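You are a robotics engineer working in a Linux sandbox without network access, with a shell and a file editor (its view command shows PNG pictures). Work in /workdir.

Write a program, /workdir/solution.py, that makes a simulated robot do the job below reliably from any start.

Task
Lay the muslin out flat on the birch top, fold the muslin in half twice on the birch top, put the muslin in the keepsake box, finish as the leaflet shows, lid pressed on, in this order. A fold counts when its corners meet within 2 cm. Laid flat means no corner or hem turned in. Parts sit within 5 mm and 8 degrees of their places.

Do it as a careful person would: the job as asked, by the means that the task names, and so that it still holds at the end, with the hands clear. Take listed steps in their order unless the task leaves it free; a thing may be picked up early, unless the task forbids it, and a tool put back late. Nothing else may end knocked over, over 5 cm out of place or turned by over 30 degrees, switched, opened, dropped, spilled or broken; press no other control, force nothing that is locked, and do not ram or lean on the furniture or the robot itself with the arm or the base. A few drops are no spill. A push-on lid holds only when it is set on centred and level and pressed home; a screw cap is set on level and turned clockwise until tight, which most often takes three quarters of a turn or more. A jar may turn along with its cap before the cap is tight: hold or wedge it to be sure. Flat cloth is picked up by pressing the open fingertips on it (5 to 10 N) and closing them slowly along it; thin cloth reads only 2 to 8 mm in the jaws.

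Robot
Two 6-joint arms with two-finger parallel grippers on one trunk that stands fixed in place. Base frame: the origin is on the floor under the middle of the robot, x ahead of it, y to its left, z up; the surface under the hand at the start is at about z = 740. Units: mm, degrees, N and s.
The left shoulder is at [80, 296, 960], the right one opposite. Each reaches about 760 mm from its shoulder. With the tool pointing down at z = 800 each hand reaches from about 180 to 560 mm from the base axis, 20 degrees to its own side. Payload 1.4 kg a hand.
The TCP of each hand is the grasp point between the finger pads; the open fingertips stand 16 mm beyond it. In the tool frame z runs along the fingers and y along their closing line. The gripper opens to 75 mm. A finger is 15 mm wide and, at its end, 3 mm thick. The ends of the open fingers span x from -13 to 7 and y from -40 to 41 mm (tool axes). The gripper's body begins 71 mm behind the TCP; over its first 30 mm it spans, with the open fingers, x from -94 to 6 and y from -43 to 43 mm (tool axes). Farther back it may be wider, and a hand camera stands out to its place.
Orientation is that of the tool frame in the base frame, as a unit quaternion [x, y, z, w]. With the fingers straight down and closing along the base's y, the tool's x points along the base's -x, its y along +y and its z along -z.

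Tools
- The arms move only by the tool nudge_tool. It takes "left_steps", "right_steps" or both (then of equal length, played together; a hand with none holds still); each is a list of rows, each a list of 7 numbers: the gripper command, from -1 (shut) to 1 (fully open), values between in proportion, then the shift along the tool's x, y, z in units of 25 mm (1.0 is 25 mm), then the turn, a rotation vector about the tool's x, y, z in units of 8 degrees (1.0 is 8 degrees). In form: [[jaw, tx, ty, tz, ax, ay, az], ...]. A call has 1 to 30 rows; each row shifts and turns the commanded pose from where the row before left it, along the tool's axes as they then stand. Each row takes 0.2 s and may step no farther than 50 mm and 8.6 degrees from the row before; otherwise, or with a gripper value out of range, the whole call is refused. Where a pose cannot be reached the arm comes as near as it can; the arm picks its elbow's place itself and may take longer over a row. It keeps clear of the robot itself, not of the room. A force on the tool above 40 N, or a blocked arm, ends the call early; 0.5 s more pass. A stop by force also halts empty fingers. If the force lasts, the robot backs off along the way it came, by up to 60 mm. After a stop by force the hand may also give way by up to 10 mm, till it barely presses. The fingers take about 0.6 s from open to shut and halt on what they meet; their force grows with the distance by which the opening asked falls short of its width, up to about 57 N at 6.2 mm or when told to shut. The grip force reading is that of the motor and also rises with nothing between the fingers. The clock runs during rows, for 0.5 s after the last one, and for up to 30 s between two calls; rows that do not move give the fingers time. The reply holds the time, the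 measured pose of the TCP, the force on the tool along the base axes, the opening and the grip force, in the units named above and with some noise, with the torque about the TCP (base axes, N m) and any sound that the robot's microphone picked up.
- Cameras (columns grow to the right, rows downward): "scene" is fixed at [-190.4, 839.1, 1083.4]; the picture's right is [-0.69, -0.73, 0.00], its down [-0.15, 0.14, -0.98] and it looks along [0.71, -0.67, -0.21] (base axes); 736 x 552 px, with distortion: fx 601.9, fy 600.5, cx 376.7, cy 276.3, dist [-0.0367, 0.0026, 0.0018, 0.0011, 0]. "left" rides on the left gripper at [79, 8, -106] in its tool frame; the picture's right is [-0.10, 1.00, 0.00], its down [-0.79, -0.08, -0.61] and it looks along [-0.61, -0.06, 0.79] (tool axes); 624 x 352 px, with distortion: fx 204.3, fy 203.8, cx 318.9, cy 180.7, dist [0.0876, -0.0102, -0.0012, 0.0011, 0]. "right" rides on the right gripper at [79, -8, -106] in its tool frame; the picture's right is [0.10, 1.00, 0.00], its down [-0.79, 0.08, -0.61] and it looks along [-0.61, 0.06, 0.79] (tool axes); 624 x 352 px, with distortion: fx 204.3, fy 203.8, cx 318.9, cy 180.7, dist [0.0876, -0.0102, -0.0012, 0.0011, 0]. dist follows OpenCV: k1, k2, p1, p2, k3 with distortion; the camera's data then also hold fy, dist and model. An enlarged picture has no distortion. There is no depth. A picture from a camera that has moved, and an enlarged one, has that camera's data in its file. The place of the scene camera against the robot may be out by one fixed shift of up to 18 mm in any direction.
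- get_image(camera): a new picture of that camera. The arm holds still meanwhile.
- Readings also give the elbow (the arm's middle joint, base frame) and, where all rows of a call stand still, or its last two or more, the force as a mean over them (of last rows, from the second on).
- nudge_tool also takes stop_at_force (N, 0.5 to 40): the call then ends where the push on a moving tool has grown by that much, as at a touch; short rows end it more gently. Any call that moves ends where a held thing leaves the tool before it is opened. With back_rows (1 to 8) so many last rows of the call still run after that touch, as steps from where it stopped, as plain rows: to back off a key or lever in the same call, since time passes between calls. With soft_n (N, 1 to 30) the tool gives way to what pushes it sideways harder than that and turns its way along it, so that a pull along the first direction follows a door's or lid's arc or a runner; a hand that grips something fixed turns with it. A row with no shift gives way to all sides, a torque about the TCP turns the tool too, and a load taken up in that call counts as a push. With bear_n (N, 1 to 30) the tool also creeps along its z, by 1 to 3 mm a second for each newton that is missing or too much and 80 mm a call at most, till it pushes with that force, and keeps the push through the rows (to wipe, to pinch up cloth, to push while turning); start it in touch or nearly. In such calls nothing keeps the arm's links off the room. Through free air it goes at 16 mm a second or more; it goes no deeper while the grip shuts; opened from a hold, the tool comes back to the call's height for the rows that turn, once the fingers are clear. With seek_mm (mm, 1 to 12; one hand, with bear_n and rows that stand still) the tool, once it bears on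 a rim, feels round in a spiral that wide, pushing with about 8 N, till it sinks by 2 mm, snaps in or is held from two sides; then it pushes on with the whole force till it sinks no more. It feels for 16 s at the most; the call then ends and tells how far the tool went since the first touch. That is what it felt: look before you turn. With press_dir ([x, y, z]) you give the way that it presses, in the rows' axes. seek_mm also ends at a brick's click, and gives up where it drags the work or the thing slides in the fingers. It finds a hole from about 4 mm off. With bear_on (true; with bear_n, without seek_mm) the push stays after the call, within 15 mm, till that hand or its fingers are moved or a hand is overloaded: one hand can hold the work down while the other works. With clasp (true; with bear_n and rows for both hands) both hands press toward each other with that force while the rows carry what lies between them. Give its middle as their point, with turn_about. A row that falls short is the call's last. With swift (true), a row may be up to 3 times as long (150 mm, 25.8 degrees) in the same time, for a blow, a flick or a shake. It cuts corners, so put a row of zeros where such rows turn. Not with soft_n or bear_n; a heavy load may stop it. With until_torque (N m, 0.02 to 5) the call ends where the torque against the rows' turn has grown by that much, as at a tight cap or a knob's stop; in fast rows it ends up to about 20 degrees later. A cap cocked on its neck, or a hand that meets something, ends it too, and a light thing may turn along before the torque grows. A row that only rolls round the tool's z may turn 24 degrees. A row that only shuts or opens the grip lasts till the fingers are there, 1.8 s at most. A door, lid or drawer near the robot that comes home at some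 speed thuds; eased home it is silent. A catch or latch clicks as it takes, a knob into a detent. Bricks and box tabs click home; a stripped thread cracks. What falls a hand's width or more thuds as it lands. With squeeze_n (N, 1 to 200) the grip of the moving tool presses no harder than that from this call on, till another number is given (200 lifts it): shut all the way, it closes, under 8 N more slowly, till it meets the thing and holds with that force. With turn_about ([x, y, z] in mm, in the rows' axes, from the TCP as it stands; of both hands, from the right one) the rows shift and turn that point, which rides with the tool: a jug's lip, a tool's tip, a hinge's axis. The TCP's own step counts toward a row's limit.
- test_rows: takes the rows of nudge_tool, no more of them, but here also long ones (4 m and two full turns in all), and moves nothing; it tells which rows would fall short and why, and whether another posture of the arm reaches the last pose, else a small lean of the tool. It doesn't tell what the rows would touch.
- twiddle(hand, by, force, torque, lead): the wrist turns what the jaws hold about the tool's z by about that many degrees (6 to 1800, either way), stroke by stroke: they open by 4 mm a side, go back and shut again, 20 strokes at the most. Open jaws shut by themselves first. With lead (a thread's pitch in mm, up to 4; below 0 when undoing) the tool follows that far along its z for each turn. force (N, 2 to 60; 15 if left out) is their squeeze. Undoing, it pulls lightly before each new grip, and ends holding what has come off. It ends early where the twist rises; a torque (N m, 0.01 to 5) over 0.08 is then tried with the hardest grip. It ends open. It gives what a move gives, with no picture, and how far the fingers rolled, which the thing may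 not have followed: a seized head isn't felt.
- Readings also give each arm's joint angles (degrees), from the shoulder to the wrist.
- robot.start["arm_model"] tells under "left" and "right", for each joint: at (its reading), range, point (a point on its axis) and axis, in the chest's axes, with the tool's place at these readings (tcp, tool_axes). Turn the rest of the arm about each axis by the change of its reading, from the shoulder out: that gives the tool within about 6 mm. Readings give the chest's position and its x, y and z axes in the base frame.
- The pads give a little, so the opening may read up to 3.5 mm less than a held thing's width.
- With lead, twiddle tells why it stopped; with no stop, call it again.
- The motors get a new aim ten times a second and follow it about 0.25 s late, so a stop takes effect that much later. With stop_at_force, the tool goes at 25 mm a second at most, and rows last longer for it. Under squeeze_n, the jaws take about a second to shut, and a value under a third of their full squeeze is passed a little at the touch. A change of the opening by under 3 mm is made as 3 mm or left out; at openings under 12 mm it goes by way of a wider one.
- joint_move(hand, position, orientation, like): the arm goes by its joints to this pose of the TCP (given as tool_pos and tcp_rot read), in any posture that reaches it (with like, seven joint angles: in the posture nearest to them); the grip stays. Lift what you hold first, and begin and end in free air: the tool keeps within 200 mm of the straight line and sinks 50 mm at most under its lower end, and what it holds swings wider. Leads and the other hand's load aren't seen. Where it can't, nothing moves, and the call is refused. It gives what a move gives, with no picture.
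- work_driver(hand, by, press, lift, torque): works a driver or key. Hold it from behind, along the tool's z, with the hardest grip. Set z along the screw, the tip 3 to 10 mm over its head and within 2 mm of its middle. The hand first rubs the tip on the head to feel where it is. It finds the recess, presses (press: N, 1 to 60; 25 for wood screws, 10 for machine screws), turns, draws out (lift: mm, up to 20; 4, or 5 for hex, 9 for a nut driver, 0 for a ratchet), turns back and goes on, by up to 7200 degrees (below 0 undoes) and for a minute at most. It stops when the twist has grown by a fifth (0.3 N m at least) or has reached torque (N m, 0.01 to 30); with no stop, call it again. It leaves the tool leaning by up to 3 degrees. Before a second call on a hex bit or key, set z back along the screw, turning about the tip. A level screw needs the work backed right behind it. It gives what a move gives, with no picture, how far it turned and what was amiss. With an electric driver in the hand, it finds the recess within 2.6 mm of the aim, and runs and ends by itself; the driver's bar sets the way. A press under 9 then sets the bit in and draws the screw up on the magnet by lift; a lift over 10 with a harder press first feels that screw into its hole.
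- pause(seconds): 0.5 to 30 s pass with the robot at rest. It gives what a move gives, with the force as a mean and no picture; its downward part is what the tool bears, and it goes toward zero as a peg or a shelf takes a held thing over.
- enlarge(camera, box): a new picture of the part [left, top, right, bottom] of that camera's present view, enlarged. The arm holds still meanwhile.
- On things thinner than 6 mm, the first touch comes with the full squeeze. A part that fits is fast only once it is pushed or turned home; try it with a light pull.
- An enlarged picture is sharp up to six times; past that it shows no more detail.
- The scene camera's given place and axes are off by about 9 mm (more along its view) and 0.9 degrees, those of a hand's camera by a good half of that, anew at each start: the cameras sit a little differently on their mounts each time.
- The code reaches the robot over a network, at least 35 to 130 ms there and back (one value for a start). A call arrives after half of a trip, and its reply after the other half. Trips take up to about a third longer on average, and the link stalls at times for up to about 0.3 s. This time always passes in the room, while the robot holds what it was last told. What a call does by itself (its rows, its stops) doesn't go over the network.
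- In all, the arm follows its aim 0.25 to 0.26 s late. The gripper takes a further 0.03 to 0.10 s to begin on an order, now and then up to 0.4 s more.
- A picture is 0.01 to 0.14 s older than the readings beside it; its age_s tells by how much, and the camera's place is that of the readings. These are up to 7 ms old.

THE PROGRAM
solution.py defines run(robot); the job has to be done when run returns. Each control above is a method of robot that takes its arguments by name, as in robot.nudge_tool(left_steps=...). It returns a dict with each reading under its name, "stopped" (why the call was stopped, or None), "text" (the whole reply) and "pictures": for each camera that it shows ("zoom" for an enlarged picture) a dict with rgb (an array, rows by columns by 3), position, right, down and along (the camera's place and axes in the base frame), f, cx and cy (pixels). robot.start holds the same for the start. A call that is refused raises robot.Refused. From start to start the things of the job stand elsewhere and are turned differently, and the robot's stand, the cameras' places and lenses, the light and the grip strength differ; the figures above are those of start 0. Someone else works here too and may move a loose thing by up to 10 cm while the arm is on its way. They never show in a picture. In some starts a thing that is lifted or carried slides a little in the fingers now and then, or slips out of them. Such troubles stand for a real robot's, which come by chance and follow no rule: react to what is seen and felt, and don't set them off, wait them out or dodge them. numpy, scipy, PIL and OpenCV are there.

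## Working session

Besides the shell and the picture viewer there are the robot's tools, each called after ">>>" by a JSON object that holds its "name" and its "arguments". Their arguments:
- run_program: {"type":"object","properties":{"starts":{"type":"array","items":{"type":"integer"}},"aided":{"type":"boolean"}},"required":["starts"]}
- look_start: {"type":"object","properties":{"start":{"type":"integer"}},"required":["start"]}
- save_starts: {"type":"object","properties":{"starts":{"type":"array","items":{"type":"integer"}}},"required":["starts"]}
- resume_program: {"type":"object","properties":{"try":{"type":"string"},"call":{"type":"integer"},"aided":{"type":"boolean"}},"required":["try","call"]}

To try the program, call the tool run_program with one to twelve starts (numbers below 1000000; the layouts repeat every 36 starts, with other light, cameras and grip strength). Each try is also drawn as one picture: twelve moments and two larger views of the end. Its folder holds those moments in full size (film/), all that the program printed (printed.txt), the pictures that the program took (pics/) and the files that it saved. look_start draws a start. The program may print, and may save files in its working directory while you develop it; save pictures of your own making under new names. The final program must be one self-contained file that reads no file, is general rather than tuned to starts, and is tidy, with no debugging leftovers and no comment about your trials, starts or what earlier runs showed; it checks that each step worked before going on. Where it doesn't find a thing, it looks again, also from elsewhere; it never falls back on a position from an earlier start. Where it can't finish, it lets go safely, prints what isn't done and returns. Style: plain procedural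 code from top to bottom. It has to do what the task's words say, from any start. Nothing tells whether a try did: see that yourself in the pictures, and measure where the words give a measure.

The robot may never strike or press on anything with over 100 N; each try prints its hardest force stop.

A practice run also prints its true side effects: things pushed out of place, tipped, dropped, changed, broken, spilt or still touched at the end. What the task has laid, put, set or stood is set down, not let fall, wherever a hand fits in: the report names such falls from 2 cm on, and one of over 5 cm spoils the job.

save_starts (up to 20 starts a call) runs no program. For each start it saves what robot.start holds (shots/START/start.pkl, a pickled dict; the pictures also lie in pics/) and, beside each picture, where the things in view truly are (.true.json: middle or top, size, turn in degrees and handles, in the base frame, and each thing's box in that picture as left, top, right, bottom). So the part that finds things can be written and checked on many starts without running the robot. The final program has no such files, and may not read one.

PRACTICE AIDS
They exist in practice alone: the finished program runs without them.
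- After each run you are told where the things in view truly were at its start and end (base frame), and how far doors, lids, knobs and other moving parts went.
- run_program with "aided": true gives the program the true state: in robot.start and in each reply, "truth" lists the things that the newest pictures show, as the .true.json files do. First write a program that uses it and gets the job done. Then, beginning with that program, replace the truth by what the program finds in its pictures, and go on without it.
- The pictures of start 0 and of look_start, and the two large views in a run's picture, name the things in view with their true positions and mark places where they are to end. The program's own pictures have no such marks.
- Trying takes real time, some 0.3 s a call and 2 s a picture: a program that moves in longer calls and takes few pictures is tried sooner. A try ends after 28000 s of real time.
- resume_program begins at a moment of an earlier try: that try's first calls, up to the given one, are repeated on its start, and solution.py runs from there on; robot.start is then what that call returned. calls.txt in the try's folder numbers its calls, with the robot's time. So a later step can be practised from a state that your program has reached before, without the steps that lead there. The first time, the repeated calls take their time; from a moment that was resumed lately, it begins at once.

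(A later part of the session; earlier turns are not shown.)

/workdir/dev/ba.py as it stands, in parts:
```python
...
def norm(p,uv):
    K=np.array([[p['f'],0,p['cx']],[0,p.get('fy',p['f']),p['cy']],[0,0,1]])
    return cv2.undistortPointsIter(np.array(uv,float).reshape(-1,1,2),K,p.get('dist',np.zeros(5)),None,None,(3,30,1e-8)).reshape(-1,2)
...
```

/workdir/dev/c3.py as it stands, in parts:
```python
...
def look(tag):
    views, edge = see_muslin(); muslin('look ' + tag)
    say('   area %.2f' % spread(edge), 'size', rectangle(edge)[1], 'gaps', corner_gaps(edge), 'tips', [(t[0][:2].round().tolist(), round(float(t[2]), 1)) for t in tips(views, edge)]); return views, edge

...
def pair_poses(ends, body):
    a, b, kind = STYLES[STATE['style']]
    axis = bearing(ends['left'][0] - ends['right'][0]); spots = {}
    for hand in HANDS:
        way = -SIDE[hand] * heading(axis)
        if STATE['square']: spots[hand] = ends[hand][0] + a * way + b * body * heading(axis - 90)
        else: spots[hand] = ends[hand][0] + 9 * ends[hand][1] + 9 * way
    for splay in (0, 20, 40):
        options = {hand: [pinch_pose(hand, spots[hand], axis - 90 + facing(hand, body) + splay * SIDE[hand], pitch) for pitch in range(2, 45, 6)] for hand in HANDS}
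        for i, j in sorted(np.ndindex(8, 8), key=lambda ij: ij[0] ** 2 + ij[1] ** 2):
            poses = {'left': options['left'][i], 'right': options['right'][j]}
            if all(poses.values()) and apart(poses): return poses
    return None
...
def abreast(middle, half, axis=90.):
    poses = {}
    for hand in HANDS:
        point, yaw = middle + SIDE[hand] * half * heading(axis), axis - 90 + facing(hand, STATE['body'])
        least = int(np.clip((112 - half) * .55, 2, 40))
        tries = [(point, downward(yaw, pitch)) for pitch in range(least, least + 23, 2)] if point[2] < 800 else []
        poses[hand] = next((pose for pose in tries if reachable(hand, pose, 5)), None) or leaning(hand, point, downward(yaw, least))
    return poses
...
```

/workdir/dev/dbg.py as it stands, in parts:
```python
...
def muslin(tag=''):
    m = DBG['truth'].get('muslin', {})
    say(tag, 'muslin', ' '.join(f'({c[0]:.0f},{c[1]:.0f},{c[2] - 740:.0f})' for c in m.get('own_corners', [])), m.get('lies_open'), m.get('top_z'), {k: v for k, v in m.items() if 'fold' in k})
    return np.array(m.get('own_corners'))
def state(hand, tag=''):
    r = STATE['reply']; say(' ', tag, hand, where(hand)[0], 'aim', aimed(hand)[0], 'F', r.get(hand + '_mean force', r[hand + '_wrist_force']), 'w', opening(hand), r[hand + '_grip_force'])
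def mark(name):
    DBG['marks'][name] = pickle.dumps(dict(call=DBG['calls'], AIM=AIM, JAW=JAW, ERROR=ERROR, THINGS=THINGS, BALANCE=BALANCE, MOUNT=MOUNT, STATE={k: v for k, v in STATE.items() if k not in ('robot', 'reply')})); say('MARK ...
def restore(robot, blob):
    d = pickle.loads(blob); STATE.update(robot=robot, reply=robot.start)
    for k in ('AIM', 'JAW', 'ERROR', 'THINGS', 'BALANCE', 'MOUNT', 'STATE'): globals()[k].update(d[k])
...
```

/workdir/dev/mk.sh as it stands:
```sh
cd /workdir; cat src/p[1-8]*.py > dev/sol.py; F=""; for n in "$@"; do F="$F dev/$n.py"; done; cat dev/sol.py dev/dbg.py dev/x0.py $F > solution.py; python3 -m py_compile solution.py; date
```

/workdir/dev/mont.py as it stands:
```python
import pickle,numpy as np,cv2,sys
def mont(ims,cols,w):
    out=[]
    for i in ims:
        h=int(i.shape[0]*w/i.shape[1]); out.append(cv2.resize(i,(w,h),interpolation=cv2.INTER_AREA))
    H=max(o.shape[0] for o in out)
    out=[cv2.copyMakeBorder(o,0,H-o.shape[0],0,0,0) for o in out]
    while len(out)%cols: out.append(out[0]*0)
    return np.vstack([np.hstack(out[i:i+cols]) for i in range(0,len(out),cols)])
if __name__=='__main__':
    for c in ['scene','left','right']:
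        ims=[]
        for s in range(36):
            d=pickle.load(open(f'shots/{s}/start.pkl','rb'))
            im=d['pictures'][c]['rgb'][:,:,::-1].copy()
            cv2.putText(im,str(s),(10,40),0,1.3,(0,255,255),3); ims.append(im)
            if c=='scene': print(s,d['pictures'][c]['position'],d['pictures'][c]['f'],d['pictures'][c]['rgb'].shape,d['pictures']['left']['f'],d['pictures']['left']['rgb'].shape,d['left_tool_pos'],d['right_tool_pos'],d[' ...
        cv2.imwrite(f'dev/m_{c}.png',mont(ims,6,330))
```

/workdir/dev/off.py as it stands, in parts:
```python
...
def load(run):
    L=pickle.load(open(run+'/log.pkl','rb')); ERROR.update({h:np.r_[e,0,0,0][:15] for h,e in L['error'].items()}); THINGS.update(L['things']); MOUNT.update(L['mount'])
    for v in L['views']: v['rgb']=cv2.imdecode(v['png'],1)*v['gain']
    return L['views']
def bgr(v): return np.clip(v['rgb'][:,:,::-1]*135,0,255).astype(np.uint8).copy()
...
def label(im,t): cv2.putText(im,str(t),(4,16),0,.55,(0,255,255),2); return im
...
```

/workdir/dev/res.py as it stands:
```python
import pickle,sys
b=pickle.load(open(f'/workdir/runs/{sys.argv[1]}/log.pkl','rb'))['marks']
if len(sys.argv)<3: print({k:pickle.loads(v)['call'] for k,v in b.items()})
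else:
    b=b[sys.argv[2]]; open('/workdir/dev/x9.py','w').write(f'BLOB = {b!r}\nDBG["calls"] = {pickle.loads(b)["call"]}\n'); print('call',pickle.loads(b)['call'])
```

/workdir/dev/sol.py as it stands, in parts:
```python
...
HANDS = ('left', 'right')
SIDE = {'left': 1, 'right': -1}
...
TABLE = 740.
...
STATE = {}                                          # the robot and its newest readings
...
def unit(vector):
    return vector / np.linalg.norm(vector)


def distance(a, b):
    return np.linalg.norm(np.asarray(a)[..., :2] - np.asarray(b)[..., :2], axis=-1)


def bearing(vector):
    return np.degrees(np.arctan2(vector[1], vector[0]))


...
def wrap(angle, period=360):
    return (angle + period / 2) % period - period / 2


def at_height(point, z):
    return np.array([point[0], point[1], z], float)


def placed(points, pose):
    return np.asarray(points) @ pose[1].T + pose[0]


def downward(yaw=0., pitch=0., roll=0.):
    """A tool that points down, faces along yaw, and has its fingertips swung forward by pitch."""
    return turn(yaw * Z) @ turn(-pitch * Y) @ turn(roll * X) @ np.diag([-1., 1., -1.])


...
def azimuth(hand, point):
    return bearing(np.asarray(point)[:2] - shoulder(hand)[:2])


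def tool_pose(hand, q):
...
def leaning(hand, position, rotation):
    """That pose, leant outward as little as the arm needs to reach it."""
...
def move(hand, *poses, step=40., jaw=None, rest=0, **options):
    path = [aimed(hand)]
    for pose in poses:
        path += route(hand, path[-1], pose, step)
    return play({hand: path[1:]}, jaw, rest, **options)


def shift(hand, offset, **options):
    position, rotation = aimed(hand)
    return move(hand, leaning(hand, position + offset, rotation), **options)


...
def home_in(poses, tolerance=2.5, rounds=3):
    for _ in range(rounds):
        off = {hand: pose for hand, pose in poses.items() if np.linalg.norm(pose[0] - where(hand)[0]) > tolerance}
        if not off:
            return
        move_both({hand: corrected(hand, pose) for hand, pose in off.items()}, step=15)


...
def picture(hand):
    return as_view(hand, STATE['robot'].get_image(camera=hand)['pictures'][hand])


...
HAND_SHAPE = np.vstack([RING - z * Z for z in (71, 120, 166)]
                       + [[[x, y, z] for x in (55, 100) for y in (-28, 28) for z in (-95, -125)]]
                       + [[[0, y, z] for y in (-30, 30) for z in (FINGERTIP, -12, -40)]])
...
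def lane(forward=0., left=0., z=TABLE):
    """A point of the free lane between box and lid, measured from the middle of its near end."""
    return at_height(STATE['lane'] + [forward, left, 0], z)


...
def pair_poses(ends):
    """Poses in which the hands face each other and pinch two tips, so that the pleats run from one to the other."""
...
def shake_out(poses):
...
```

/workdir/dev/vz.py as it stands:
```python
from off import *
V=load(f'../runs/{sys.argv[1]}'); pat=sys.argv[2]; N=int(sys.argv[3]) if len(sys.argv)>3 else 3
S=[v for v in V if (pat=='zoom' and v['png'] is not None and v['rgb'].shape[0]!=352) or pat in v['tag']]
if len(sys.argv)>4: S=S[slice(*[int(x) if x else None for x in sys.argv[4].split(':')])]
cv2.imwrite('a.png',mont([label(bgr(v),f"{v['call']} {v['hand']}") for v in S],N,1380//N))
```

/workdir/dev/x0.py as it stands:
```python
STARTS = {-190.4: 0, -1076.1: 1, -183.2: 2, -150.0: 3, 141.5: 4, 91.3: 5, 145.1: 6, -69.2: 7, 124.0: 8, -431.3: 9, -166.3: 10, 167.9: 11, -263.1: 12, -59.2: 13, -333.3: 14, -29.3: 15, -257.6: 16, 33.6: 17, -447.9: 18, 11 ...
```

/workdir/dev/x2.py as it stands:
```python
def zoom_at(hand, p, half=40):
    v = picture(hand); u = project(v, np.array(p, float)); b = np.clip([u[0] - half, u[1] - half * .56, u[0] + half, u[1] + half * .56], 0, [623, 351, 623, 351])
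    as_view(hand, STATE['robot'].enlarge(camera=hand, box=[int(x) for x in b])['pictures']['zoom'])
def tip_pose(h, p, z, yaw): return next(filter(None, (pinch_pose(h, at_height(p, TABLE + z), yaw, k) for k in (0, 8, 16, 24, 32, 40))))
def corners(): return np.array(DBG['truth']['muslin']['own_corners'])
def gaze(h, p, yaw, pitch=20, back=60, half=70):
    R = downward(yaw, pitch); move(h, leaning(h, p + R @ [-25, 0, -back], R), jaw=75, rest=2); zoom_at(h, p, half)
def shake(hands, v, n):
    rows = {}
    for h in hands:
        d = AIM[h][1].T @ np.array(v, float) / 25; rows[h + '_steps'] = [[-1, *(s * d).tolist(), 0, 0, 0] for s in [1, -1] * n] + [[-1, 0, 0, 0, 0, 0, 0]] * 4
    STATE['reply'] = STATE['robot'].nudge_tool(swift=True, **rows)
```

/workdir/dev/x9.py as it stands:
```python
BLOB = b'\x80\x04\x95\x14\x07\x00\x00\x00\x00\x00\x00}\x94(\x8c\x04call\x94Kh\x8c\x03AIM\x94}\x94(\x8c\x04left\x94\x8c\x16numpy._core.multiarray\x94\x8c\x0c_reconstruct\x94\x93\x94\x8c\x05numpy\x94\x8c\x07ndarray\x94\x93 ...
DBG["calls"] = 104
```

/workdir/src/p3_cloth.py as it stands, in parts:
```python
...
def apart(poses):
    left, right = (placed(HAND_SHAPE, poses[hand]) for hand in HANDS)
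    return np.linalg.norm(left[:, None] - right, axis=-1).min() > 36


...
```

>>> {"name": "resume_program", "arguments": {"try": "020_start22", "call": 104, "aided": true}}

```text
start 22: the program ran to its end; ended at 189 s after 44 calls; force stops 0; side effects: muslin is still touched; picture: runs/021_start22/film.png
truly, at the start (base frame, mm): muslin middle [480.0, 44.0, 760.0], its own corners [[392.0, 55.0, 746.0], [423.0, 11.0, 741.0], [543.0, -6.0, 742.0], [512.0, 146.0, 741.0]], 23% lying open; birch top top [536.0, -5.0, 740.0], turned -90.0 degrees; keepsake box inside top [375.0, 315.0, 744.0], turned -90.0 degrees; little tray middle [582.0, -243.0, 756.0], turned -89.0 degrees; tooth tin middle [545.0, -422.0, 756.0], turned -76.0 degrees; toy brick middle [389.0, -373.0, 758.0], turned -166.0 degrees; keepsake lid middle [369.0, -190.0, 768.0], turned -80.0 degrees; lid board middle [456.0, -277.0, 743.0], turned -89.0 degrees; keepsake box middle [375.0, 315.0, 775.0], turned -90.0 degrees
truly, at the end (base frame, mm): muslin middle [449.0, 114.0, 931.0], its own corners [[469.0, 77.0, 768.0], [495.0, 113.0, 890.0], [428.0, 136.0, 1108.0], [508.0, 143.0, 870.0]], 10% lying open; birch top top [536.0, -5.0, 740.0], turned -90.0 degrees; keepsake box inside top [375.0, 366.0, 744.0], turned -90.0 degrees; little tray middle [582.0, -243.0, 756.0], turned -89.0 degrees; tooth tin middle [545.0, -422.0, 756.0], turned -76.0 degrees; toy brick middle [389.0, -373.0, 758.0], turned -166.0 degrees; keepsake lid middle [310.0, -223.0, 768.0], turned -89.0 degrees; room light switch middle [300.0, -483.0, 1150.0], slid to -0.0 (shut 0.0, open 4.0); lid board middle [456.0, -277.0, 743.0], turned -89.0 degrees; keepsake box middle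 [375.0, 366.0, 775.0], turned -90.0 degrees
truly, parts that move: room light switch slides from 0 (shut) to 4 (open) mm: -0 at the start, -0 to -0 on the way, -0 at the end
```

```bash
cd /workdir/dev && cut -c1-200 ../runs/021_start22/out.txt; python3 vz.py 021_start22 zoom 3
```

```text
[105 t133] start muslin (354,-82,1) (548,-13,1) (558,231,4) (307,174,21) 0.88 766.0 {}
[117 t151] True
[119 t155] hang muslin (400,60,20) (459,106,145) (390,137,362) (493,158,133) 0.11 1110.0 {}
[122 t158] seen muslin (400,71,22) (460,107,145) (390,137,362) (499,140,136) 0.1 1111.0 {}
[126 t166] shaken z muslin (423,86,34) (449,118,156) (381,139,372) (467,160,138) 0.1 1121.0 {}
[129 t170] seen muslin (396,104,34) (448,114,155) (381,139,372) (481,145,144) 0.1 1121.0 {}
[131 t173]   !! nudge_tool ['left hand out of reach, approached as far as the arm can: row 1 (row 1: joint 4 at its end (1 is at the shoulder); short by 48.0 mm and 0.0 degrees)'] ['_run_module_as_mai
[133 t176] shaken x muslin (464,79,27) (493,114,150) (428,135,367) (510,151,131) 0.1 1115.0 {}
[136 t179] seen muslin (459,84,28) (497,128,152) (428,135,368) (519,148,134) 0.1 1115.0 {}
[137 t179]   !! nudge_tool ['right hand out of reach, approached as far as the arm can: row 2 (row 2: the arm would meet the other arm; short by 3.0 mm and 5.0 degrees)'] ['_run_module_as_main', '_run
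[144 t183]   !! nudge_tool ['right hand out of reach, approached as far as the arm can: row 4 (row 4: the arm would meet the other arm; short by 34.0 mm and 0.0 degrees)'] ['_run_module_as_main', '_ru
[148 t189] end; real 95
```

View /workdir/dev/a.png

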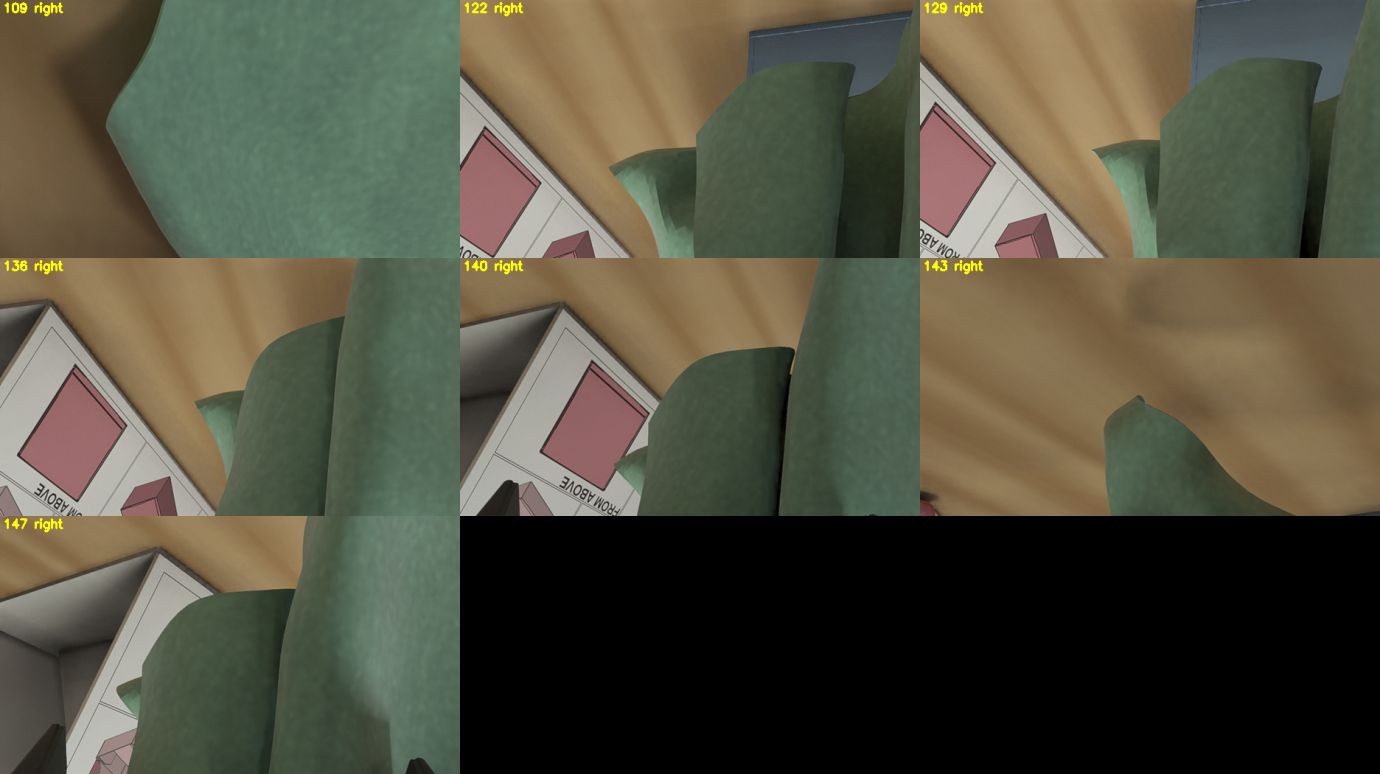

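```bash
cd /workdir && cat > dev/e15.py <<'E'
def down_at(h, p, z, yaw, jaw=0):
    move(h, tip_pose(h, p, 60, yaw), jaw=jaw); move(h, tip_pose(h, p, 10, yaw), step=20); home_in({h: tip_pose(h, p, 10, yaw)}, 1.5)
    shift(h, (z - 10) * Z, step=5); state(h, 'down')
def inspect(tag, k):
    picture('right'); c = muslin(tag)[k]; h = 'left' if c[1] > lane()[1] else 'right'
    move(h, leaning(h, c + [0, -25 * SIDE[h], 75], downward(-80 * SIDE[h], 5)), jaw=75, rest=2); zoom_at(h, c, 90); muslin('   seen'); shift(h, 80 * Z)
def main(robot):
    restore(robot, BLOB); picture('right'); C = muslin('start')
    STATE.update(style=0, release=0, square=True)
    poses = pair_poses({'left': (C[3], None), 'right': (C[0], None)}, 1); STATE['body'] = -1; shake_out(poses)
    look('flipped'); mark('flipped'); inspect('flap', 1)
E
bash dev/mk.sh x1 c3 x2 x9 e15
```

```text
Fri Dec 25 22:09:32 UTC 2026
```

>>> {"name": "resume_program", "arguments": {"try": "020_start22", "call": 104, "aided": true}}

```text
start 22: the program ran to its end; ended at 146 s after 15 calls; force stops 0; side effects: none; picture: runs/022_start22/film.png
truly, at the start (base frame, mm): muslin middle [480.0, 44.0, 760.0], its own corners [[392.0, 55.0, 746.0], [423.0, 11.0, 741.0], [543.0, -6.0, 742.0], [512.0, 146.0, 741.0]], 23% lying open; birch top top [536.0, -5.0, 740.0], turned -90.0 degrees; keepsake box inside top [375.0, 315.0, 744.0], turned -90.0 degrees; little tray middle [582.0, -243.0, 756.0], turned -89.0 degrees; tooth tin middle [545.0, -422.0, 756.0], turned -76.0 degrees; toy brick middle [389.0, -373.0, 758.0], turned -166.0 degrees; keepsake lid middle [369.0, -190.0, 768.0], turned -80.0 degrees; lid board middle [456.0, -277.0, 743.0], turned -89.0 degrees; keepsake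 box middle [375.0, 315.0, 775.0], turned -90.0 degrees
truly, at the end (base frame, mm): muslin middle [456.0, 73.0, 743.0], its own corners [[354.0, -82.0, 741.0], [548.0, -13.0, 741.0], [558.0, 231.0, 744.0], [307.0, 174.0, 761.0]], 88% lying open; birch top top [536.0, -5.0, 740.0], turned -90.0 degrees; keepsake box inside top [375.0, 366.0, 744.0], turned -90.0 degrees; little tray middle [582.0, -243.0, 756.0], turned -89.0 degrees; tooth tin middle [545.0, -422.0, 756.0], turned -76.0 degrees; toy brick middle [389.0, -373.0, 758.0], turned -166.0 degrees; keepsake lid middle [310.0, -223.0, 768.0], turned -89.0 degrees; pink baby t-shirt middle [741.0, 88.0, 770.0], its own corners (two of the hem, then the upper outer ends) [[681.0, 52.0, 742.0], [722.0, 73.0, 741.0], [817.0, 38.0, 744.0], [698.0, 179.0, 741.0]], the middle of its top edge [816.0, 132.0, 749.0], 24% lying open; keepsake box middle [375.0, 366.0, 775.0], turned -90.0 degrees; lid board middle [456.0, -277.0, 743.0], turned -89.0 degrees; leaflet middle [736.0, -267.0, 873.0], turned -90.0 degrees
truly, parts that move: room light switch slides from 0 (shut) to 4 (open) mm: -0 at the start, -0 to -0 on the way, -0 at the end
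```

```bash
cd /workdir/dev && cut -c1-200 ../runs/022_start22/out.txt; python3 vz.py 022_start22 picture 2 -7: ; cat > vall.py <<'E'
from off import *
V=load(f'../runs/{sys.argv[1]}'); N=int(sys.argv[2]); S=V[slice(*[int(x) if x else None for x in sys.argv[3].split(':')])]
cv2.imwrite('a.png',mont([label(bgr(v),f"{v['call']} {v['hand']}") for v in S],N,1380//N))
E
python3 vall.py 022_start22 2 -4:
```

```text
[105 t133] start muslin (354,-82,1) (548,-13,1) (558,231,4) (307,174,21) 0.88 766.0 {}
[107 t135]   !! nudge_tool ['left hand out of reach, approached as far as the arm can: row 3 (row 3: the arm would meet the other arm; short by 14.0 mm and 0.0 degrees)'] ['_run_module_as_main', '_run
[114 t142] look flipped muslin (354,-82,1) (548,-13,1) (558,231,4) (307,174,21) 0.88 766.0 {}
[114 t142]    area 0.91 size [265.4 273.6] gaps [13.8  7.2  5.6 44.3] tips [([355.0, -80.0], 0.8), ([567.0, -32.0], 4.3), ([557.0, 229.0], 1.5), ([310.0, 175.0], 0.4)]
[114 t142] MARK flipped
[115 t142] flap muslin (354,-82,1) (548,-13,1) (558,231,4) (307,174,21) 0.88 766.0 {}
[118 t145]    seen muslin (354,-82,1) (548,-13,1) (558,231,4) (307,174,21) 0.88 766.0 {}
[119 t146] end; real 9Traceback (most recent call last):
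  File "/workdir/dev/vz.py", line 5, in <module>
    cv2.imwrite('a.png',mont([label(bgr(v),f"{v['call']} {v['hand']}") for v in S],N,1380//N))
                        ~~~~^^^^^^^^^^^^^^^^^^^^^^^^^^^^^^^^^^^^^^^^^^^^^^^^^^^^^^^^^^^^^^^^^
  File "/workdir/dev/mont.py", line 6, in mont
    H=max(o.shape[0] for o in out)
ValueError: max() iterable argument is empty
```

View /workdir/dev/a.png

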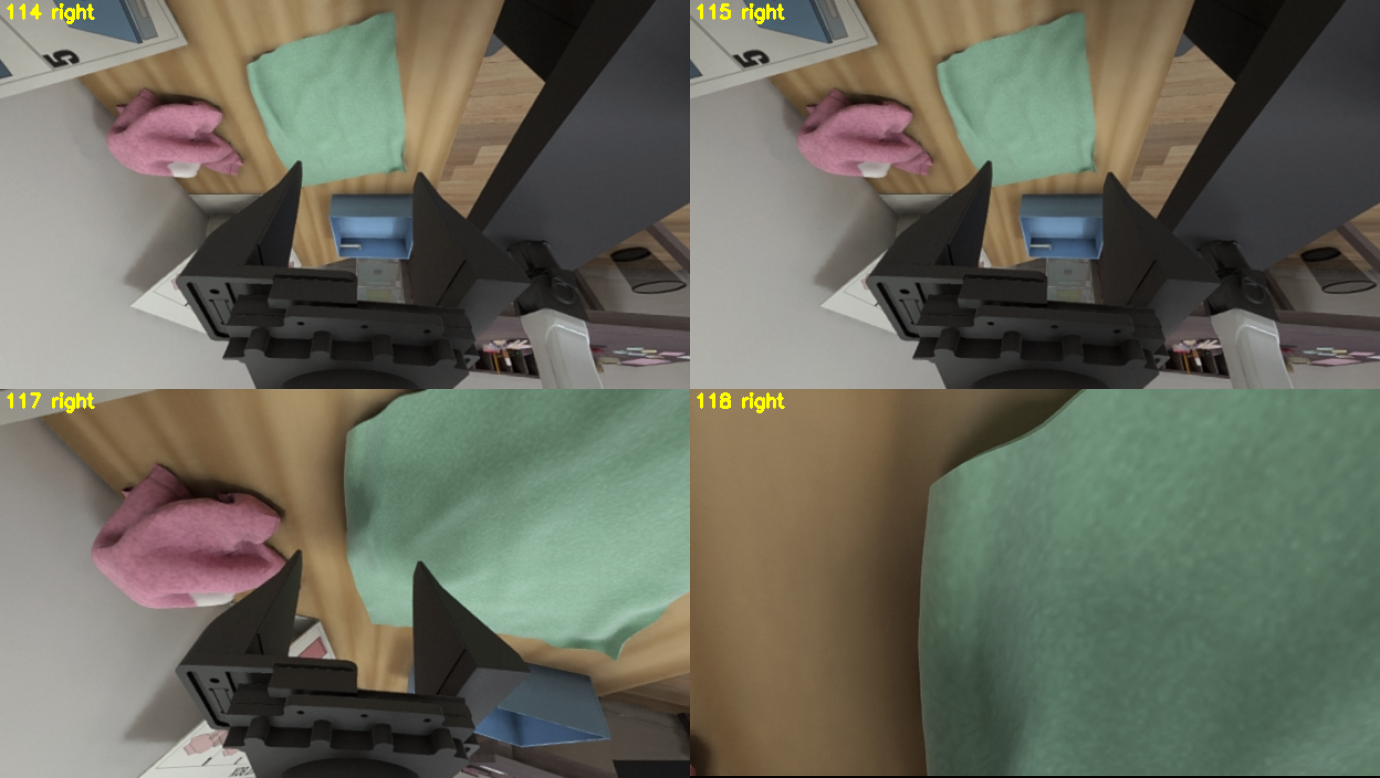

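```bash
cd /workdir/dev && cat > t18.py <<'E'
from off import *
import re
out=[]
for f in glob.glob('../runs/0[12][0-9]_start*/out.txt'):
    for l in open(f):
        if 'meet the other arm' in l and "('left'" in l and "('right'" in l:
            a=[np.array(x.split(','),float) for x in re.findall(r'array\(\[([^\]]*)\]\)',l)]
            if len(a)!=4: continue
            P={}
            for h,q in (('left',a[1]),('right',a[3])):
                q=np.array([q[0],q[1],q[3],q[4],q[5]-90,q[6]]); P[h]=tool_pose(h,q)
            L,R=(placed(HAND_SHAPE,P[h]) for h in HANDS); D=np.linalg.norm(L[:,None]-R,axis=-1); i,j=np.unravel_index(D.argmin(),D.shape)
            out.append((round(D.min()),round(distance(P['left'][0],P['right'][0])),HAND_SHAPE[i].round().tolist(),HAND_SHAPE[j].round().tolist(),re.search(r'short by ([\d.]+)',l).group(1),[round(np.degrees(np.arccos(-p[1][2,2]))) for p in P.values()],[round(bearing(-p[1][:,0])) for p in P.values()],P['left'][0].round().tolist()))
for o in sorted(out)[::2]: print(*o)
E
python3 t18.py; grep -h "other arm" ../runs/022*/out.txt | cut -c250-700
```

```text
205 394 [100.0, -28.0, -95.0] [-94.0, 0.0, -71.0] 30.0 [4, 10] [77, 82] [269.0, 401.0, 778.0]
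218 420 [100.0, -28.0, -125.0] [-94.0, 0.0, -71.0] 8.0 [10, 8] [81, 85] [208.0, 406.0, 1022.0]
225 416 [100.0, -28.0, -125.0] [-94.0, 0.0, -71.0] 19.0 [7, 11] [81, 83] [246.0, 409.0, 1034.0]
226 423 [100.0, -28.0, -95.0] [-94.0, 0.0, -71.0] 5.0 [5, 5] [81, 85] [413.0, 415.0, 903.0]
228 425 [100.0, -28.0, -95.0] [-94.0, 0.0, -71.0] 9.0 [5, 5] [81, 85] [411.0, 416.0, 896.0]
229 431 [100.0, -28.0, -125.0] [-94.0, 0.0, -120.0] 12.0 [7, 4] [81, 85] [303.0, 415.0, 780.0]
231 428 [100.0, -28.0, -95.0] [-94.0, 0.0, -71.0] 4.0 [5, 6] [80, 81] [271.0, 407.0, 780.0]
233 442 [100.0, -28.0, -125.0] [-94.0, 0.0, -120.0] 10.0 [7, 3] [81, 85] [304.0, 415.0, 859.0]
236 436 [100.0, -28.0, -125.0] [-94.0, 0.0, -120.0] 8.0 [5, 4] [80, 85] [217.0, 401.0, 1010.0]
238 433 [100.0, -28.0, -125.0] [-94.0, 0.0, -71.0] 5.0 [8, 10] [83, 81] [254.0, 421.0, 1043.0]
241 439 [100.0, -28.0, -125.0] [-94.0, 0.0, -71.0] 14.0 [9, 8] [83, 81] [219.0, 419.0, 1038.0]
243 414 [100.0, -28.0, -125.0] [-94.0, 0.0, -71.0] 11.0 [7, 12] [55, 100] [273.0, 427.0, 789.0]
246 414 [100.0, -28.0, -125.0] [-94.0, 0.0, -71.0] 9.0 [7, 11] [52, 103] [263.0, 427.0, 781.0]
248 417 [100.0, -28.0, -125.0] [-94.0, 0.0, -71.0] 17.0 [7, 11] [52, 103] [263.0, 428.0, 785.0]
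249 422 [100.0, -28.0, -125.0] [-94.0, 0.0, -71.0] 11.0 [7, 11] [55, 101] [279.0, 428.0, 811.0]
257 426 [100.0, -28.0, -125.0] [-94.0, 0.0, -71.0] 4.0 [6, 11] [52, 102] [266.0, 432.0, 812.0]
257 428 [100.0, -28.0, -125.0] [-94.0, 0.0, -71.0] 4.0 [7, 11] [52, 103] [269.0, 435.0, 802.0]
258 428 [100.0, -28.0, -125.0] [-94.0, 0.0, -71.0] 14.0 [7, 11] [52, 102] [270.0, 434.0, 804.0]
261 426 [100.0, -28.0, -125.0] [-94.0, 0.0, -71.0] 14.0 [6, 10] [50, 106] [273.0, 433.0, 788.0]
262 428 [100.0, -28.0, -125.0] [-94.0, 0.0, -71.0] 13.0 [6, 10] [50, 106] [275.0, 434.0, 772.0]
271 437 [100.0, -28.0, -125.0] [-94.0, 0.0, -71.0] 26.0 [7, 11] [50, 103] [277.0, 436.0, 845.0]
288 483 [100.0, -28.0, -95.0] [-94.0, 0.0, -71.0] 31.0 [5, 6] [69, 92] [317.0, 435.0, 885.0]
290 478 [100.0, -28.0, -95.0] [-94.0, 0.0, -71.0] 12.0 [4, 11] [69, 91] [315.0, 438.0, 879.0]
304 495 [100.0, -28.0, -125.0] [-94.0, 0.0, -120.0] 14.0 [4, 5] [67, 91] [321.0, 438.0, 842.0]
306 493 [100.0, -28.0, -95.0] [-94.0, 0.0, -71.0] 12.0 [4, 11] [68, 92] [310.0, 444.0, 849.0]
337 470 [100.0, 28.0, -125.0] [-69.0, 43.0, -71.0] 6.0 [9, 43] [133, -9] [541.0, 508.0, 907.0]
369 562 [100.0, -28.0, -125.0] [-94.0, 0.0, -71.0] 14.0 [6, 7] [70, 88] [341.0, 483.0, 870.0]
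371 565 [100.0, 28.0, -125.0] [-87.0, 25.0, -71.0] 6.0 [8, 6] [112, 52] [399.0, 500.0, 850.0]
410 610 [100.0, -28.0, -125.0] [-94.0, 0.0, -71.0] 13.0 [9, 11] [80, 77] [306.0, 510.0, 1037.0]
414 614 [100.0, -28.0, -125.0] [-94.0, 0.0, -71.0] 11.0 [7, 8] [80, 78] [369.0, 511.0, 996.0]
415 616 [100.0, -28.0, -125.0] [-94.0, 0.0, -71.0] 13.0 [7, 7] [80, 78] [341.0, 511.0, 1010.0]
417 611 [100.0, -28.0, -125.0] [-94.0, 0.0, -71.0] 31.0 [4, 9] [80, 78] [384.0, 509.0, 982.0]
421 604 [100.0, -28.0, -95.0] [-94.0, 0.0, -71.0] 10.0 [1, 7] [79, 80] [292.0, 497.0, 851.0]
424 613 [100.0, -28.0, -125.0] [-94.0, 0.0, -71.0] 8.0 [3, 8] [79, 80] [302.0, 508.0, 787.0]
429 619 [100.0, -28.0, -125.0] [-94.0, 0.0, -71.0] 24.0 [6, 11] [79, 80] [267.0, 513.0, 1039.0]
432 625 [100.0, -28.0, -125.0] [-94.0, 0.0, -71.0] 22.0 [5, 8] [79, 80] [245.0, 503.0, 1033.0]
442 604 [100.0, -28.0, -125.0] [-69.0, 43.0, -71.0] 10.0 [10, 17] [44, 40] [234.0, 519.0, 1021.0]
465 627 [100.0, -28.0, -125.0] [-69.0, 43.0, -71.0] 19.0 [15, 14] [43, 45] [243.0, 532.0, 1024.0]
471 666 [100.0, -28.0, -95.0] [-94.0, 0.0, -71.0] 7.0 [3, 6] [71, 87] [361.0, 525.0, 870.0]
485 678 [100.0, -28.0, -95.0] [-94.0, 0.0, -71.0] 3.0 [2, 6] [64, 93] [357.0, 535.0, 866.0]
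508 697 [100.0, 28.0, -125.0] [-87.0, 25.0, -71.0] 14.0 [7, 12] [101, 52] [387.0, 569.0, 850.0]
840 986 [100.0, 28.0, -125.0] [-44.0, 50.0, -71.0] 12.0 [2, 1] [107, 2] [322.0, 691.0, 815.0]
', array([-32.8,  25.3, 119.8,  33.6,   2.2,  34.4]), array([ 31.7,  17.5,   0. , 116.5,  42.8,  88. , -35.6])) ('right', array([ 43.9,  39.7,  99.3,  36.4,  -1.5, -48.2]), array([ 43.6,  36. ,   0. ,  98.2,  40.7,  88.6, -47.6]))
```

```bash
cd /workdir/dev && sed -i 's/q=np.array(\[q\[0\],q\[1\],q\[3\],q\[4\],q\[5\]-90,q\[6\]\])/s=-SIDE[h]; q=np.array([s*q[0],q[1],q[3],q[4],s*(q[5]-90),s*q[6]])/' t18.py && python3 t18.py | sed 's/\.0//g' | sed -n '1~2p'; grep -h "other arm" ../runs/017*/out.txt | wc -l
```

```text
16 173 [-94, 0, -71] [-94, 0, -71] 3 [11, 11] [-82, 81] [295, 176, 777]
20 170 [-94, 0, -120] [-94, 0, -71] 4 [7, 11] [-52, 103] [269, 165, 802]
22 173 [-94, 0, -120] [-94, 0, -71] 17 [7, 11] [-52, 103] [263, 172, 785]
23 171 [-94, 0, -120] [-94, 0, -71] 14 [8, 11] [-55, 100] [275, 172, 804]
23 193 [-94, 0, -71] [-94, 0, -71] 4 [7, 7] [-84, 81] [444, 179, 932]
25 175 [-94, 0, -71] [-94, 0, -71] 5 [12, 13] [-84, 74] [342, 55, 1002]
26 174 [-94, 0, -120] [-94, 0, -71] 14 [6, 10] [-50, 106] [273, 167, 788]
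29 175 [-94, 0, -120] [-94, 0, -71] 24 [8, 11] [-53, 101] [268, 169, 847]
30 191 [-94, 0, -71] [-94, 0, -71] 5 [8, 10] [-83, 81] [254, 179, 1043]
31 176 [-94, 0, -120] [-94, 0, -71] 15 [8, 11] [-55, 101] [284, 174, 832]
32 181 [-94, 0, -120] [-94, 0, -71] 34 [7, 11] [-55, 98] [274, 174, 845]
34 190 [-94, 0, -71] [-94, 0, -71] 13 [9, 11] [-80, 77] [306, 90, 1037]
35 199 [-87, -25, -71] [-94, 0, -71] 31 [7, 6] [-81, 78] [356, 91, 1009]
36 212 [-94, 0, -71] [-94, 0, -71] 3 [2, 6] [-64, 93] [357, 65, 866]
37 202 [-94, 0, -71] [-94, 0, -71] 14 [9, 8] [-83, 81] [219, 181, 1038]
40 216 [-94, 0, -71] [-94, 0, -71] 14 [2, 4] [-84, 75] [426, 118, 916]
42 205 [-94, 0, -71] [-94, 0, -71] 6 [10, 5] [-81, 83] [335, 174, 876]
44 208 [-94, 0, -71] [-94, 0, -71] 26 [10, 5] [-81, 83] [334, 174, 888]
48 210 [-94, 0, -71] [-94, 0, -71] 8 [10, 8] [-81, 85] [208, 194, 1022]
52 220 [-94, 0, -71] [-87, 25, -71] 22 [5, 8] [-79, 80] [245, 97, 1033]
57 157 [-44, -50, -71] [-44, 50, -71] 10 [18, 15] [0, 5] [238, 155, 1031]
1
```

```bash
cd /workdir && sed -i 's/for pitch in range(2, 45, 6)\] for hand in HANDS}/for pitch in range(8, 51, 6)] for hand in HANDS}/; s/np.clip((112 - half) \* .55, 2, 40)/np.clip((118 - half) * .55, 8, 40)/' dev/c3.py && sed -i 's/\.min() > 36/.min() > 45/' src/p3_cloth.py && bash dev/mk.sh x1 c3 x2 x9 e15
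```

```text
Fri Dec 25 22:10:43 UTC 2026
```

>>> {"name": "resume_program", "arguments": {"try": "020_start22", "call": 104, "aided": true}}

```text
start 22: the program ran to its end; ended at 162 s after 25 calls; force stops 0; side effects: none; picture: runs/023_start22/film.png
truly, at the start (base frame, mm): muslin middle [480.0, 44.0, 760.0], its own corners [[392.0, 55.0, 746.0], [423.0, 11.0, 741.0], [543.0, -6.0, 742.0], [512.0, 146.0, 741.0]], 23% lying open; birch top top [536.0, -5.0, 740.0], turned -90.0 degrees; keepsake box inside top [375.0, 315.0, 744.0], turned -90.0 degrees; little tray middle [582.0, -243.0, 756.0], turned -89.0 degrees; tooth tin middle [545.0, -422.0, 756.0], turned -76.0 degrees; toy brick middle [389.0, -373.0, 758.0], turned -166.0 degrees; keepsake lid middle [369.0, -190.0, 768.0], turned -80.0 degrees; lid board middle [456.0, -277.0, 743.0], turned -89.0 degrees; keepsake box middle [375.0, 315.0, 775.0], turned -90.0 degrees
truly, at the end (base frame, mm): muslin middle [434.0, 88.0, 742.0], its own corners [[563.0, -39.0, 754.0], [322.0, -34.0, 754.0], [292.0, 216.0, 741.0], [562.0, 229.0, 741.0]], 94% lying open; birch top top [536.0, -5.0, 740.0], turned -90.0 degrees; keepsake box inside top [375.0, 366.0, 744.0], turned -90.0 degrees; little tray middle [582.0, -243.0, 756.0], turned -89.0 degrees; tooth tin middle [545.0, -422.0, 756.0], turned -76.0 degrees; toy brick middle [389.0, -373.0, 758.0], turned -166.0 degrees; keepsake lid middle [310.0, -223.0, 768.0], turned -89.0 degrees; keepsake box middle [375.0, 366.0, 775.0], turned -90.0 degrees; lid board middle [456.0, -277.0, 743.0], turned -89.0 degrees
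truly, parts that move: room light switch slides from 0 (shut) to 4 (open) mm: -0 at the start, -0 to -0 on the way, -0 at the end
```

```bash
cd /workdir/dev && cut -c1-200 ../runs/023_start22/out.txt; python3 vall.py 023_start22 2 -4:
```

```text
[105 t133] start muslin (354,-82,1) (548,-13,1) (558,231,4) (307,174,21) 0.88 766.0 {}
[116 t146]   span 235 [(1.4, 50.1), (1.8, 50.0)]
[116 t146] hang muslin (322,-44,268) (304,-23,42) (334,220,17) (335,224,288) 0.07 1028.0 {}
[119 t153] laid muslin (542,-39,5) (322,-34,14) (292,216,1) (552,227,17) 0.89 763.0 {}
[119 t153]   tcp [547.2 207.8 764.9] [545.2 -27.2 761.3]
[124 t158] look flipped muslin (563,-39,14) (322,-34,14) (292,216,1) (562,229,1) 0.94 754.0 {}
[124 t158]    area 0.97 size [271.8 273.4] gaps [ 5.4 24.3  5.6 10.8] tips [([333.0, -47.0], 3.5), ([566.0, -33.0], 2.2), ([559.0, 229.0], 1.5), ([293.0, 216.0], 0.5)]
[124 t158] MARK flipped
[125 t158] flap muslin (563,-39,14) (322,-34,14) (292,216,1) (562,229,1) 0.94 754.0 {}
[128 t161]    seen muslin (563,-39,14) (322,-34,14) (292,216,1) (562,229,1) 0.94 754.0 {}
[129 t162] end; real 39
```

View /workdir/dev/a.png

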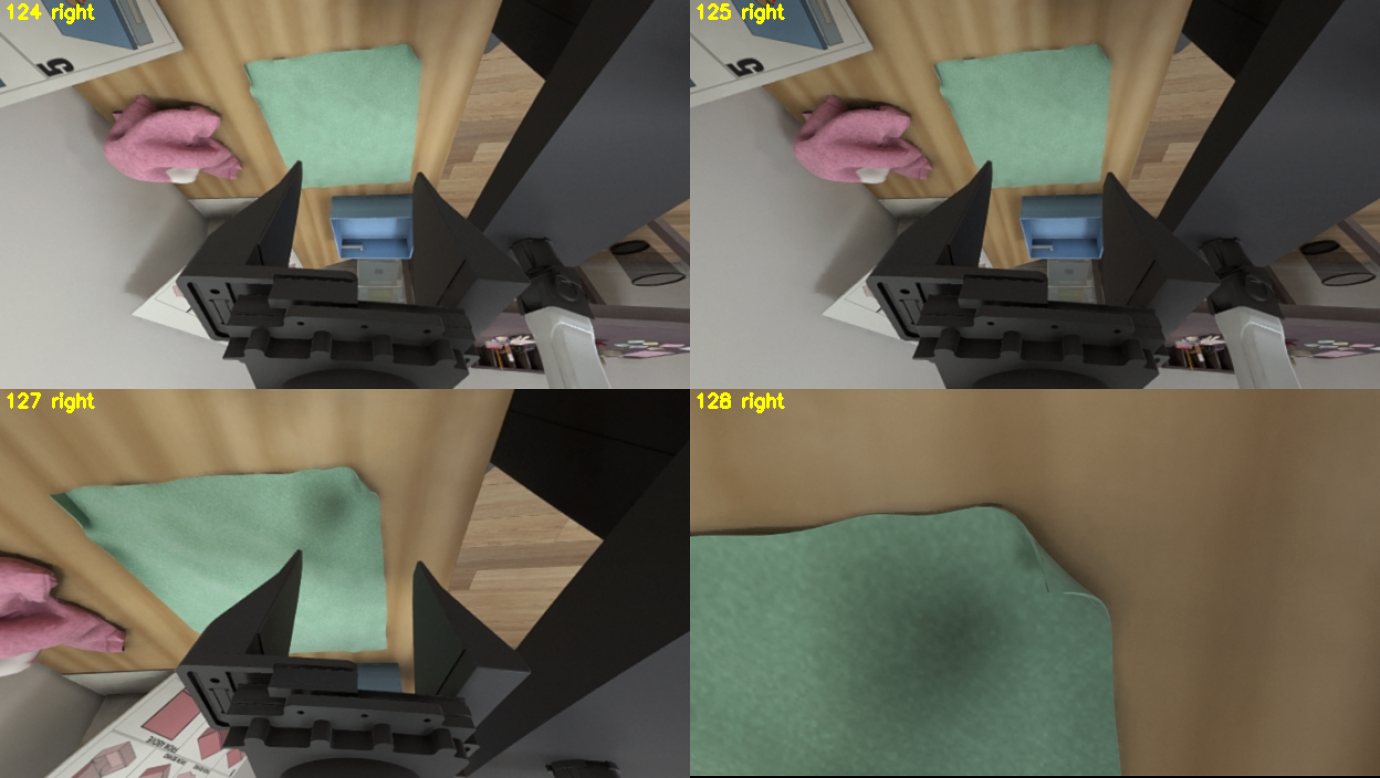

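```bash
cd /workdir && python3 dev/res.py 023_start22 flipped && cat >> dev/x2.py <<'E'
def down_at(h, p, z, yaw, jaw=0):
    move(h, tip_pose(h, p, 60, yaw), jaw=jaw); move(h, tip_pose(h, p, 10, yaw), step=20); home_in({h: tip_pose(h, p, 10, yaw)}, 1.5)
    shift(h, (z - 10) * Z, step=5); state(h, 'down')
def inspect(tag, k):
    picture('right'); c = muslin(tag)[k]; h = 'left' if c[1] > lane()[1] else 'right'
    move(h, leaning(h, c + [0, -25 * SIDE[h], 75], downward(-80 * SIDE[h], 5)), jaw=75, rest=2); zoom_at(h, c, 90); muslin('   seen'); shift(h, 80 * Z)
E
cat > dev/e16.py <<'E'
def smooth(k, z, jaw=0, inside=45):
    picture('right'); C = corners(); mid = at_height(C.mean(0), TABLE); out = unit(at_height(C[k] - mid, 0)); h = 'left' if C[k, 1] > mid[1] else 'right'; o = HANDS[h == 'left']
    down_at(o, mid - 90 * out, -10, -60 * SIDE[o])
    a = at_height(C[k], TABLE) - inside * out; yaw = wrap(bearing(out) + 90 - azimuth(h, a), 180) + azimuth(h, a)
    down_at(h, a, z, yaw, jaw); shift(h, (inside + 50) * out, step=10); state(h, 'stroked'); shift(h, 60 * Z); shift(o, 80 * Z)
    inspect('stroked', k); look('after')
def main(robot):
    restore(robot, BLOB)
    smooth(1, -6); smooth(0, -6); smooth(1, -14); smooth(0, -14); smooth(3, -8)
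E
bash dev/mk.sh x1 c3 x2 x9 e16
```

```text
call 124
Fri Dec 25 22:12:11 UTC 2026
```

>>> {"name": "resume_program", "arguments": {"try": "023_start22", "call": 124, "aided": true}}

```text
start 22: the program ran to its end; ended at 289 s after 116 calls; force stops 0; side effects: none; picture: runs/024_start22/film.png
truly, at the start (base frame, mm): muslin middle [480.0, 44.0, 760.0], its own corners [[392.0, 55.0, 746.0], [423.0, 11.0, 741.0], [543.0, -6.0, 742.0], [512.0, 146.0, 741.0]], 23% lying open; birch top top [536.0, -5.0, 740.0], turned -90.0 degrees; keepsake box inside top [375.0, 315.0, 744.0], turned -90.0 degrees; little tray middle [582.0, -243.0, 756.0], turned -89.0 degrees; tooth tin middle [545.0, -422.0, 756.0], turned -76.0 degrees; toy brick middle [389.0, -373.0, 758.0], turned -166.0 degrees; keepsake lid middle [369.0, -190.0, 768.0], turned -80.0 degrees; lid board middle [456.0, -277.0, 743.0], turned -89.0 degrees; keepsake box middle [375.0, 315.0, 775.0], turned -90.0 degrees
truly, at the end (base frame, mm): muslin middle [471.0, 53.0, 742.0], its own corners [[607.0, -66.0, 744.0], [343.0, -86.0, 755.0], [346.0, 178.0, 741.0], [604.0, 196.0, 741.0]], 89% lying open; birch top top [536.0, -5.0, 740.0], turned -90.0 degrees; keepsake box inside top [375.0, 366.0, 744.0], turned -90.0 degrees; little tray middle [582.0, -243.0, 756.0], turned -89.0 degrees; tooth tin middle [545.0, -422.0, 756.0], turned -76.0 degrees; toy brick middle [389.0, -373.0, 758.0], turned -166.0 degrees; keepsake lid middle [310.0, -223.0, 768.0], turned -89.0 degrees; keepsake box middle [375.0, 366.0, 775.0], turned -90.0 degrees; lid board middle [456.0, -277.0, 743.0], turned -89.0 degrees; leaflet middle [736.0, -267.0, 873.0], turned -90.0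 degrees
truly, parts that move: room light switch slides from 0 (shut) to 4 (open) mm: -0 at the start, -0 to -0 on the way, -0 at the end
```

```bash
cd /workdir/dev && cut -c1-180 ../runs/024_start22/out.txt | grep -v seen; python3 vz.py 024_start22 zoom 3
```

```text
[131 t165]   down left [494.9 159.9 757. ] aim [487.1 158.5 732.5] F [-2.2, 1.5, 5.1] w 0.0 38.5
[137 t174]   down right [351.5   0.5 753.7] aim [348.4   4.3 746.6] F [-0.2, -1.8, 3.2] w 0.0 38.7
[138 t177]   stroked right [304.5 -46.4 754.8] aim [285.3 -66.8 746.6] F [3.5, 5.5, 1.9] w 0.0 39.0
[141 t179] stroked muslin (537,-43,14) (298,-54,13) (291,196,1) (561,224,1) 0.88 754.0 {}
[148 t187] look after muslin (537,-43,14) (298,-54,13) (291,196,1) (561,224,1) 0.88 754.0 {}
[148 t187]    area 0.91 size [273.3 276.2] gaps [23.6  7.7  2.2 28.1] tips [([295.0, -51.0], 1.9), ([539.0, -39.0], 1.2), ([558.0, 222.0], 1.5), ([293.0, 194.0], 1.0)]
[153 t193]   down left [362.8 146.8 756.9] aim [353.8 147.  735.7] F [-2.8, 1.7, 8.4] w 0.0 37.0
[154 t193]   !! nudge_tool ['right hand out of reach, approached as far as the arm can: row 4 (row 4: the arm would meet the other arm; short by 6.0 mm and 1.0 degrees)'] ['_run_mo
[158 t199]   down right [509.8  -7.6 756.1] aim [510.1 -10.9 747.6] F [-1.5, 0.2, 1.5] w 0.0 37.3
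[159 t202]   stroked right [574.3 -73.4 754.1] aim [574.8 -80.4 747.6] F [-4.9, 0.0, 2.4] w 0.0 37.4
[162 t204] stroked muslin (579,-66,11) (319,-67,13) (297,198,1) (570,201,1) 0.93 753.0 {}
[169 t209] look after muslin (579,-66,11) (319,-67,13) (297,198,1) (570,201,1) 0.93 753.0 {}
[169 t209]    area 0.96 size [273.5 277.9] gaps [ 4.3 14.2 14.1  2.7] tips [([314.0, -61.0], 2.4), ([579.0, -60.0], 1.5), ([566.0, 201.0], 1.5), ([298.0, 200.0], 0.3)]
[175 t216]   down left [503.2 133.5 756.7] aim [495.3 133.3 729.5] F [-1.7, 1.5, 6.2] w 0.0 32.8
[180 t225]   down right [349.1 -34.2 753. ] aim [345.8 -36.5 737.3] F [-1.3, -2.4, 7.7] w 0.0 34.7
[181 t227]   stroked right [315.1 -73.2 754.1] aim [ 281.6 -106.6  737.3] F [4.9, 5.5, 4.2] w 0.0 35.0
[184 t229] stroked muslin (557,-68,10) (307,-82,14) (295,167,1) (563,202,1) 0.89 754.0 {}
[191 t238] look after muslin (557,-68,10) (307,-82,14) (295,167,1) (563,202,1) 0.89 754.0 {}
[191 t238]    area 0.92 size [267.8 289. ] gaps [28.9  4.   2.9 21.5] tips [([303.0, -89.0], 0.9), ([555.0, -68.0], 0.2), ([559.0, 202.0], 1.5), ([296.0, 167.0], 0.7)]
[198 t245]   down left [365.4 118.  756.7] aim [356.9 117.3 734.1] F [-2.7, 0.7, 8.5] w 0.0 38.1
[199 t245]   !! nudge_tool ['right hand out of reach, approached as far as the arm can: row 3 (row 3: the arm would meet the other arm; short by 9.0 mm and 1.0 degrees)'] ['_run_mo
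[205 t254]   down right [526.2 -36.4 753.2] aim [522.8 -40.  735.8] F [-0.9, 0.7, 5.4] w 0.0 36.0
[206 t256]   stroked right [590.4 -85.5 753.8] aim [ 591.  -106.1  735.8] F [11.0, 6.9, 3.7] w 0.0 35.7
[209 t258] stroked muslin (595,-88,2) (345,-95,14) (302,166,1) (573,168,1) 0.87 754.0 {}
[216 t264] look after muslin (595,-88,2) (345,-95,14) (302,166,1) (573,168,1) 0.87 754.0 {}
[216 t264]    area 0.90 size [270.9 282.5] gaps [ 4.9 16.9 28.   3.3] tips [([342.0, -107.0], 1.5), ([591.0, -84.0], 1.5), ([568.0, 169.0], 1.5), ([302.0, 168.0], 0.4)]
[223 t271]   down right [394.2 -27.4 753.1] aim [392.5 -27.  742.2] F [-2.4, -3.8, 3.9] w 0.0 38.0
[229 t279]   down left [544.9 132.5 758.4] aim [534.  131.5 732.5] F [4.6, -0.6, 5.9] w 0.0 35.8
[230 t281]   stroked left [603.8 188.  758.4] aim [598.1 201.6 732.5] F [-11.9, 0.3, 2.0] w 0.0 36.0
[233 t283] stroked muslin (607,-66,4) (343,-86,15) (346,178,1) (604,196,1) 0.89 755.0 {}
[240 t289] look after muslin (607,-66,4) (343,-86,15) (346,178,1) (604,196,1) 0.89 755.0 {}
[240 t289]    area 0.93 size [270.3 283.6] gaps [21.5  8.   4.  22.6] tips [([342.0, -84.0], 2.5), ([606.0, -64.0], 1.5), ([600.0, 195.0], 1.6), ([350.0, 179.0], 0.7)]
[240 t289] end; real 154
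```

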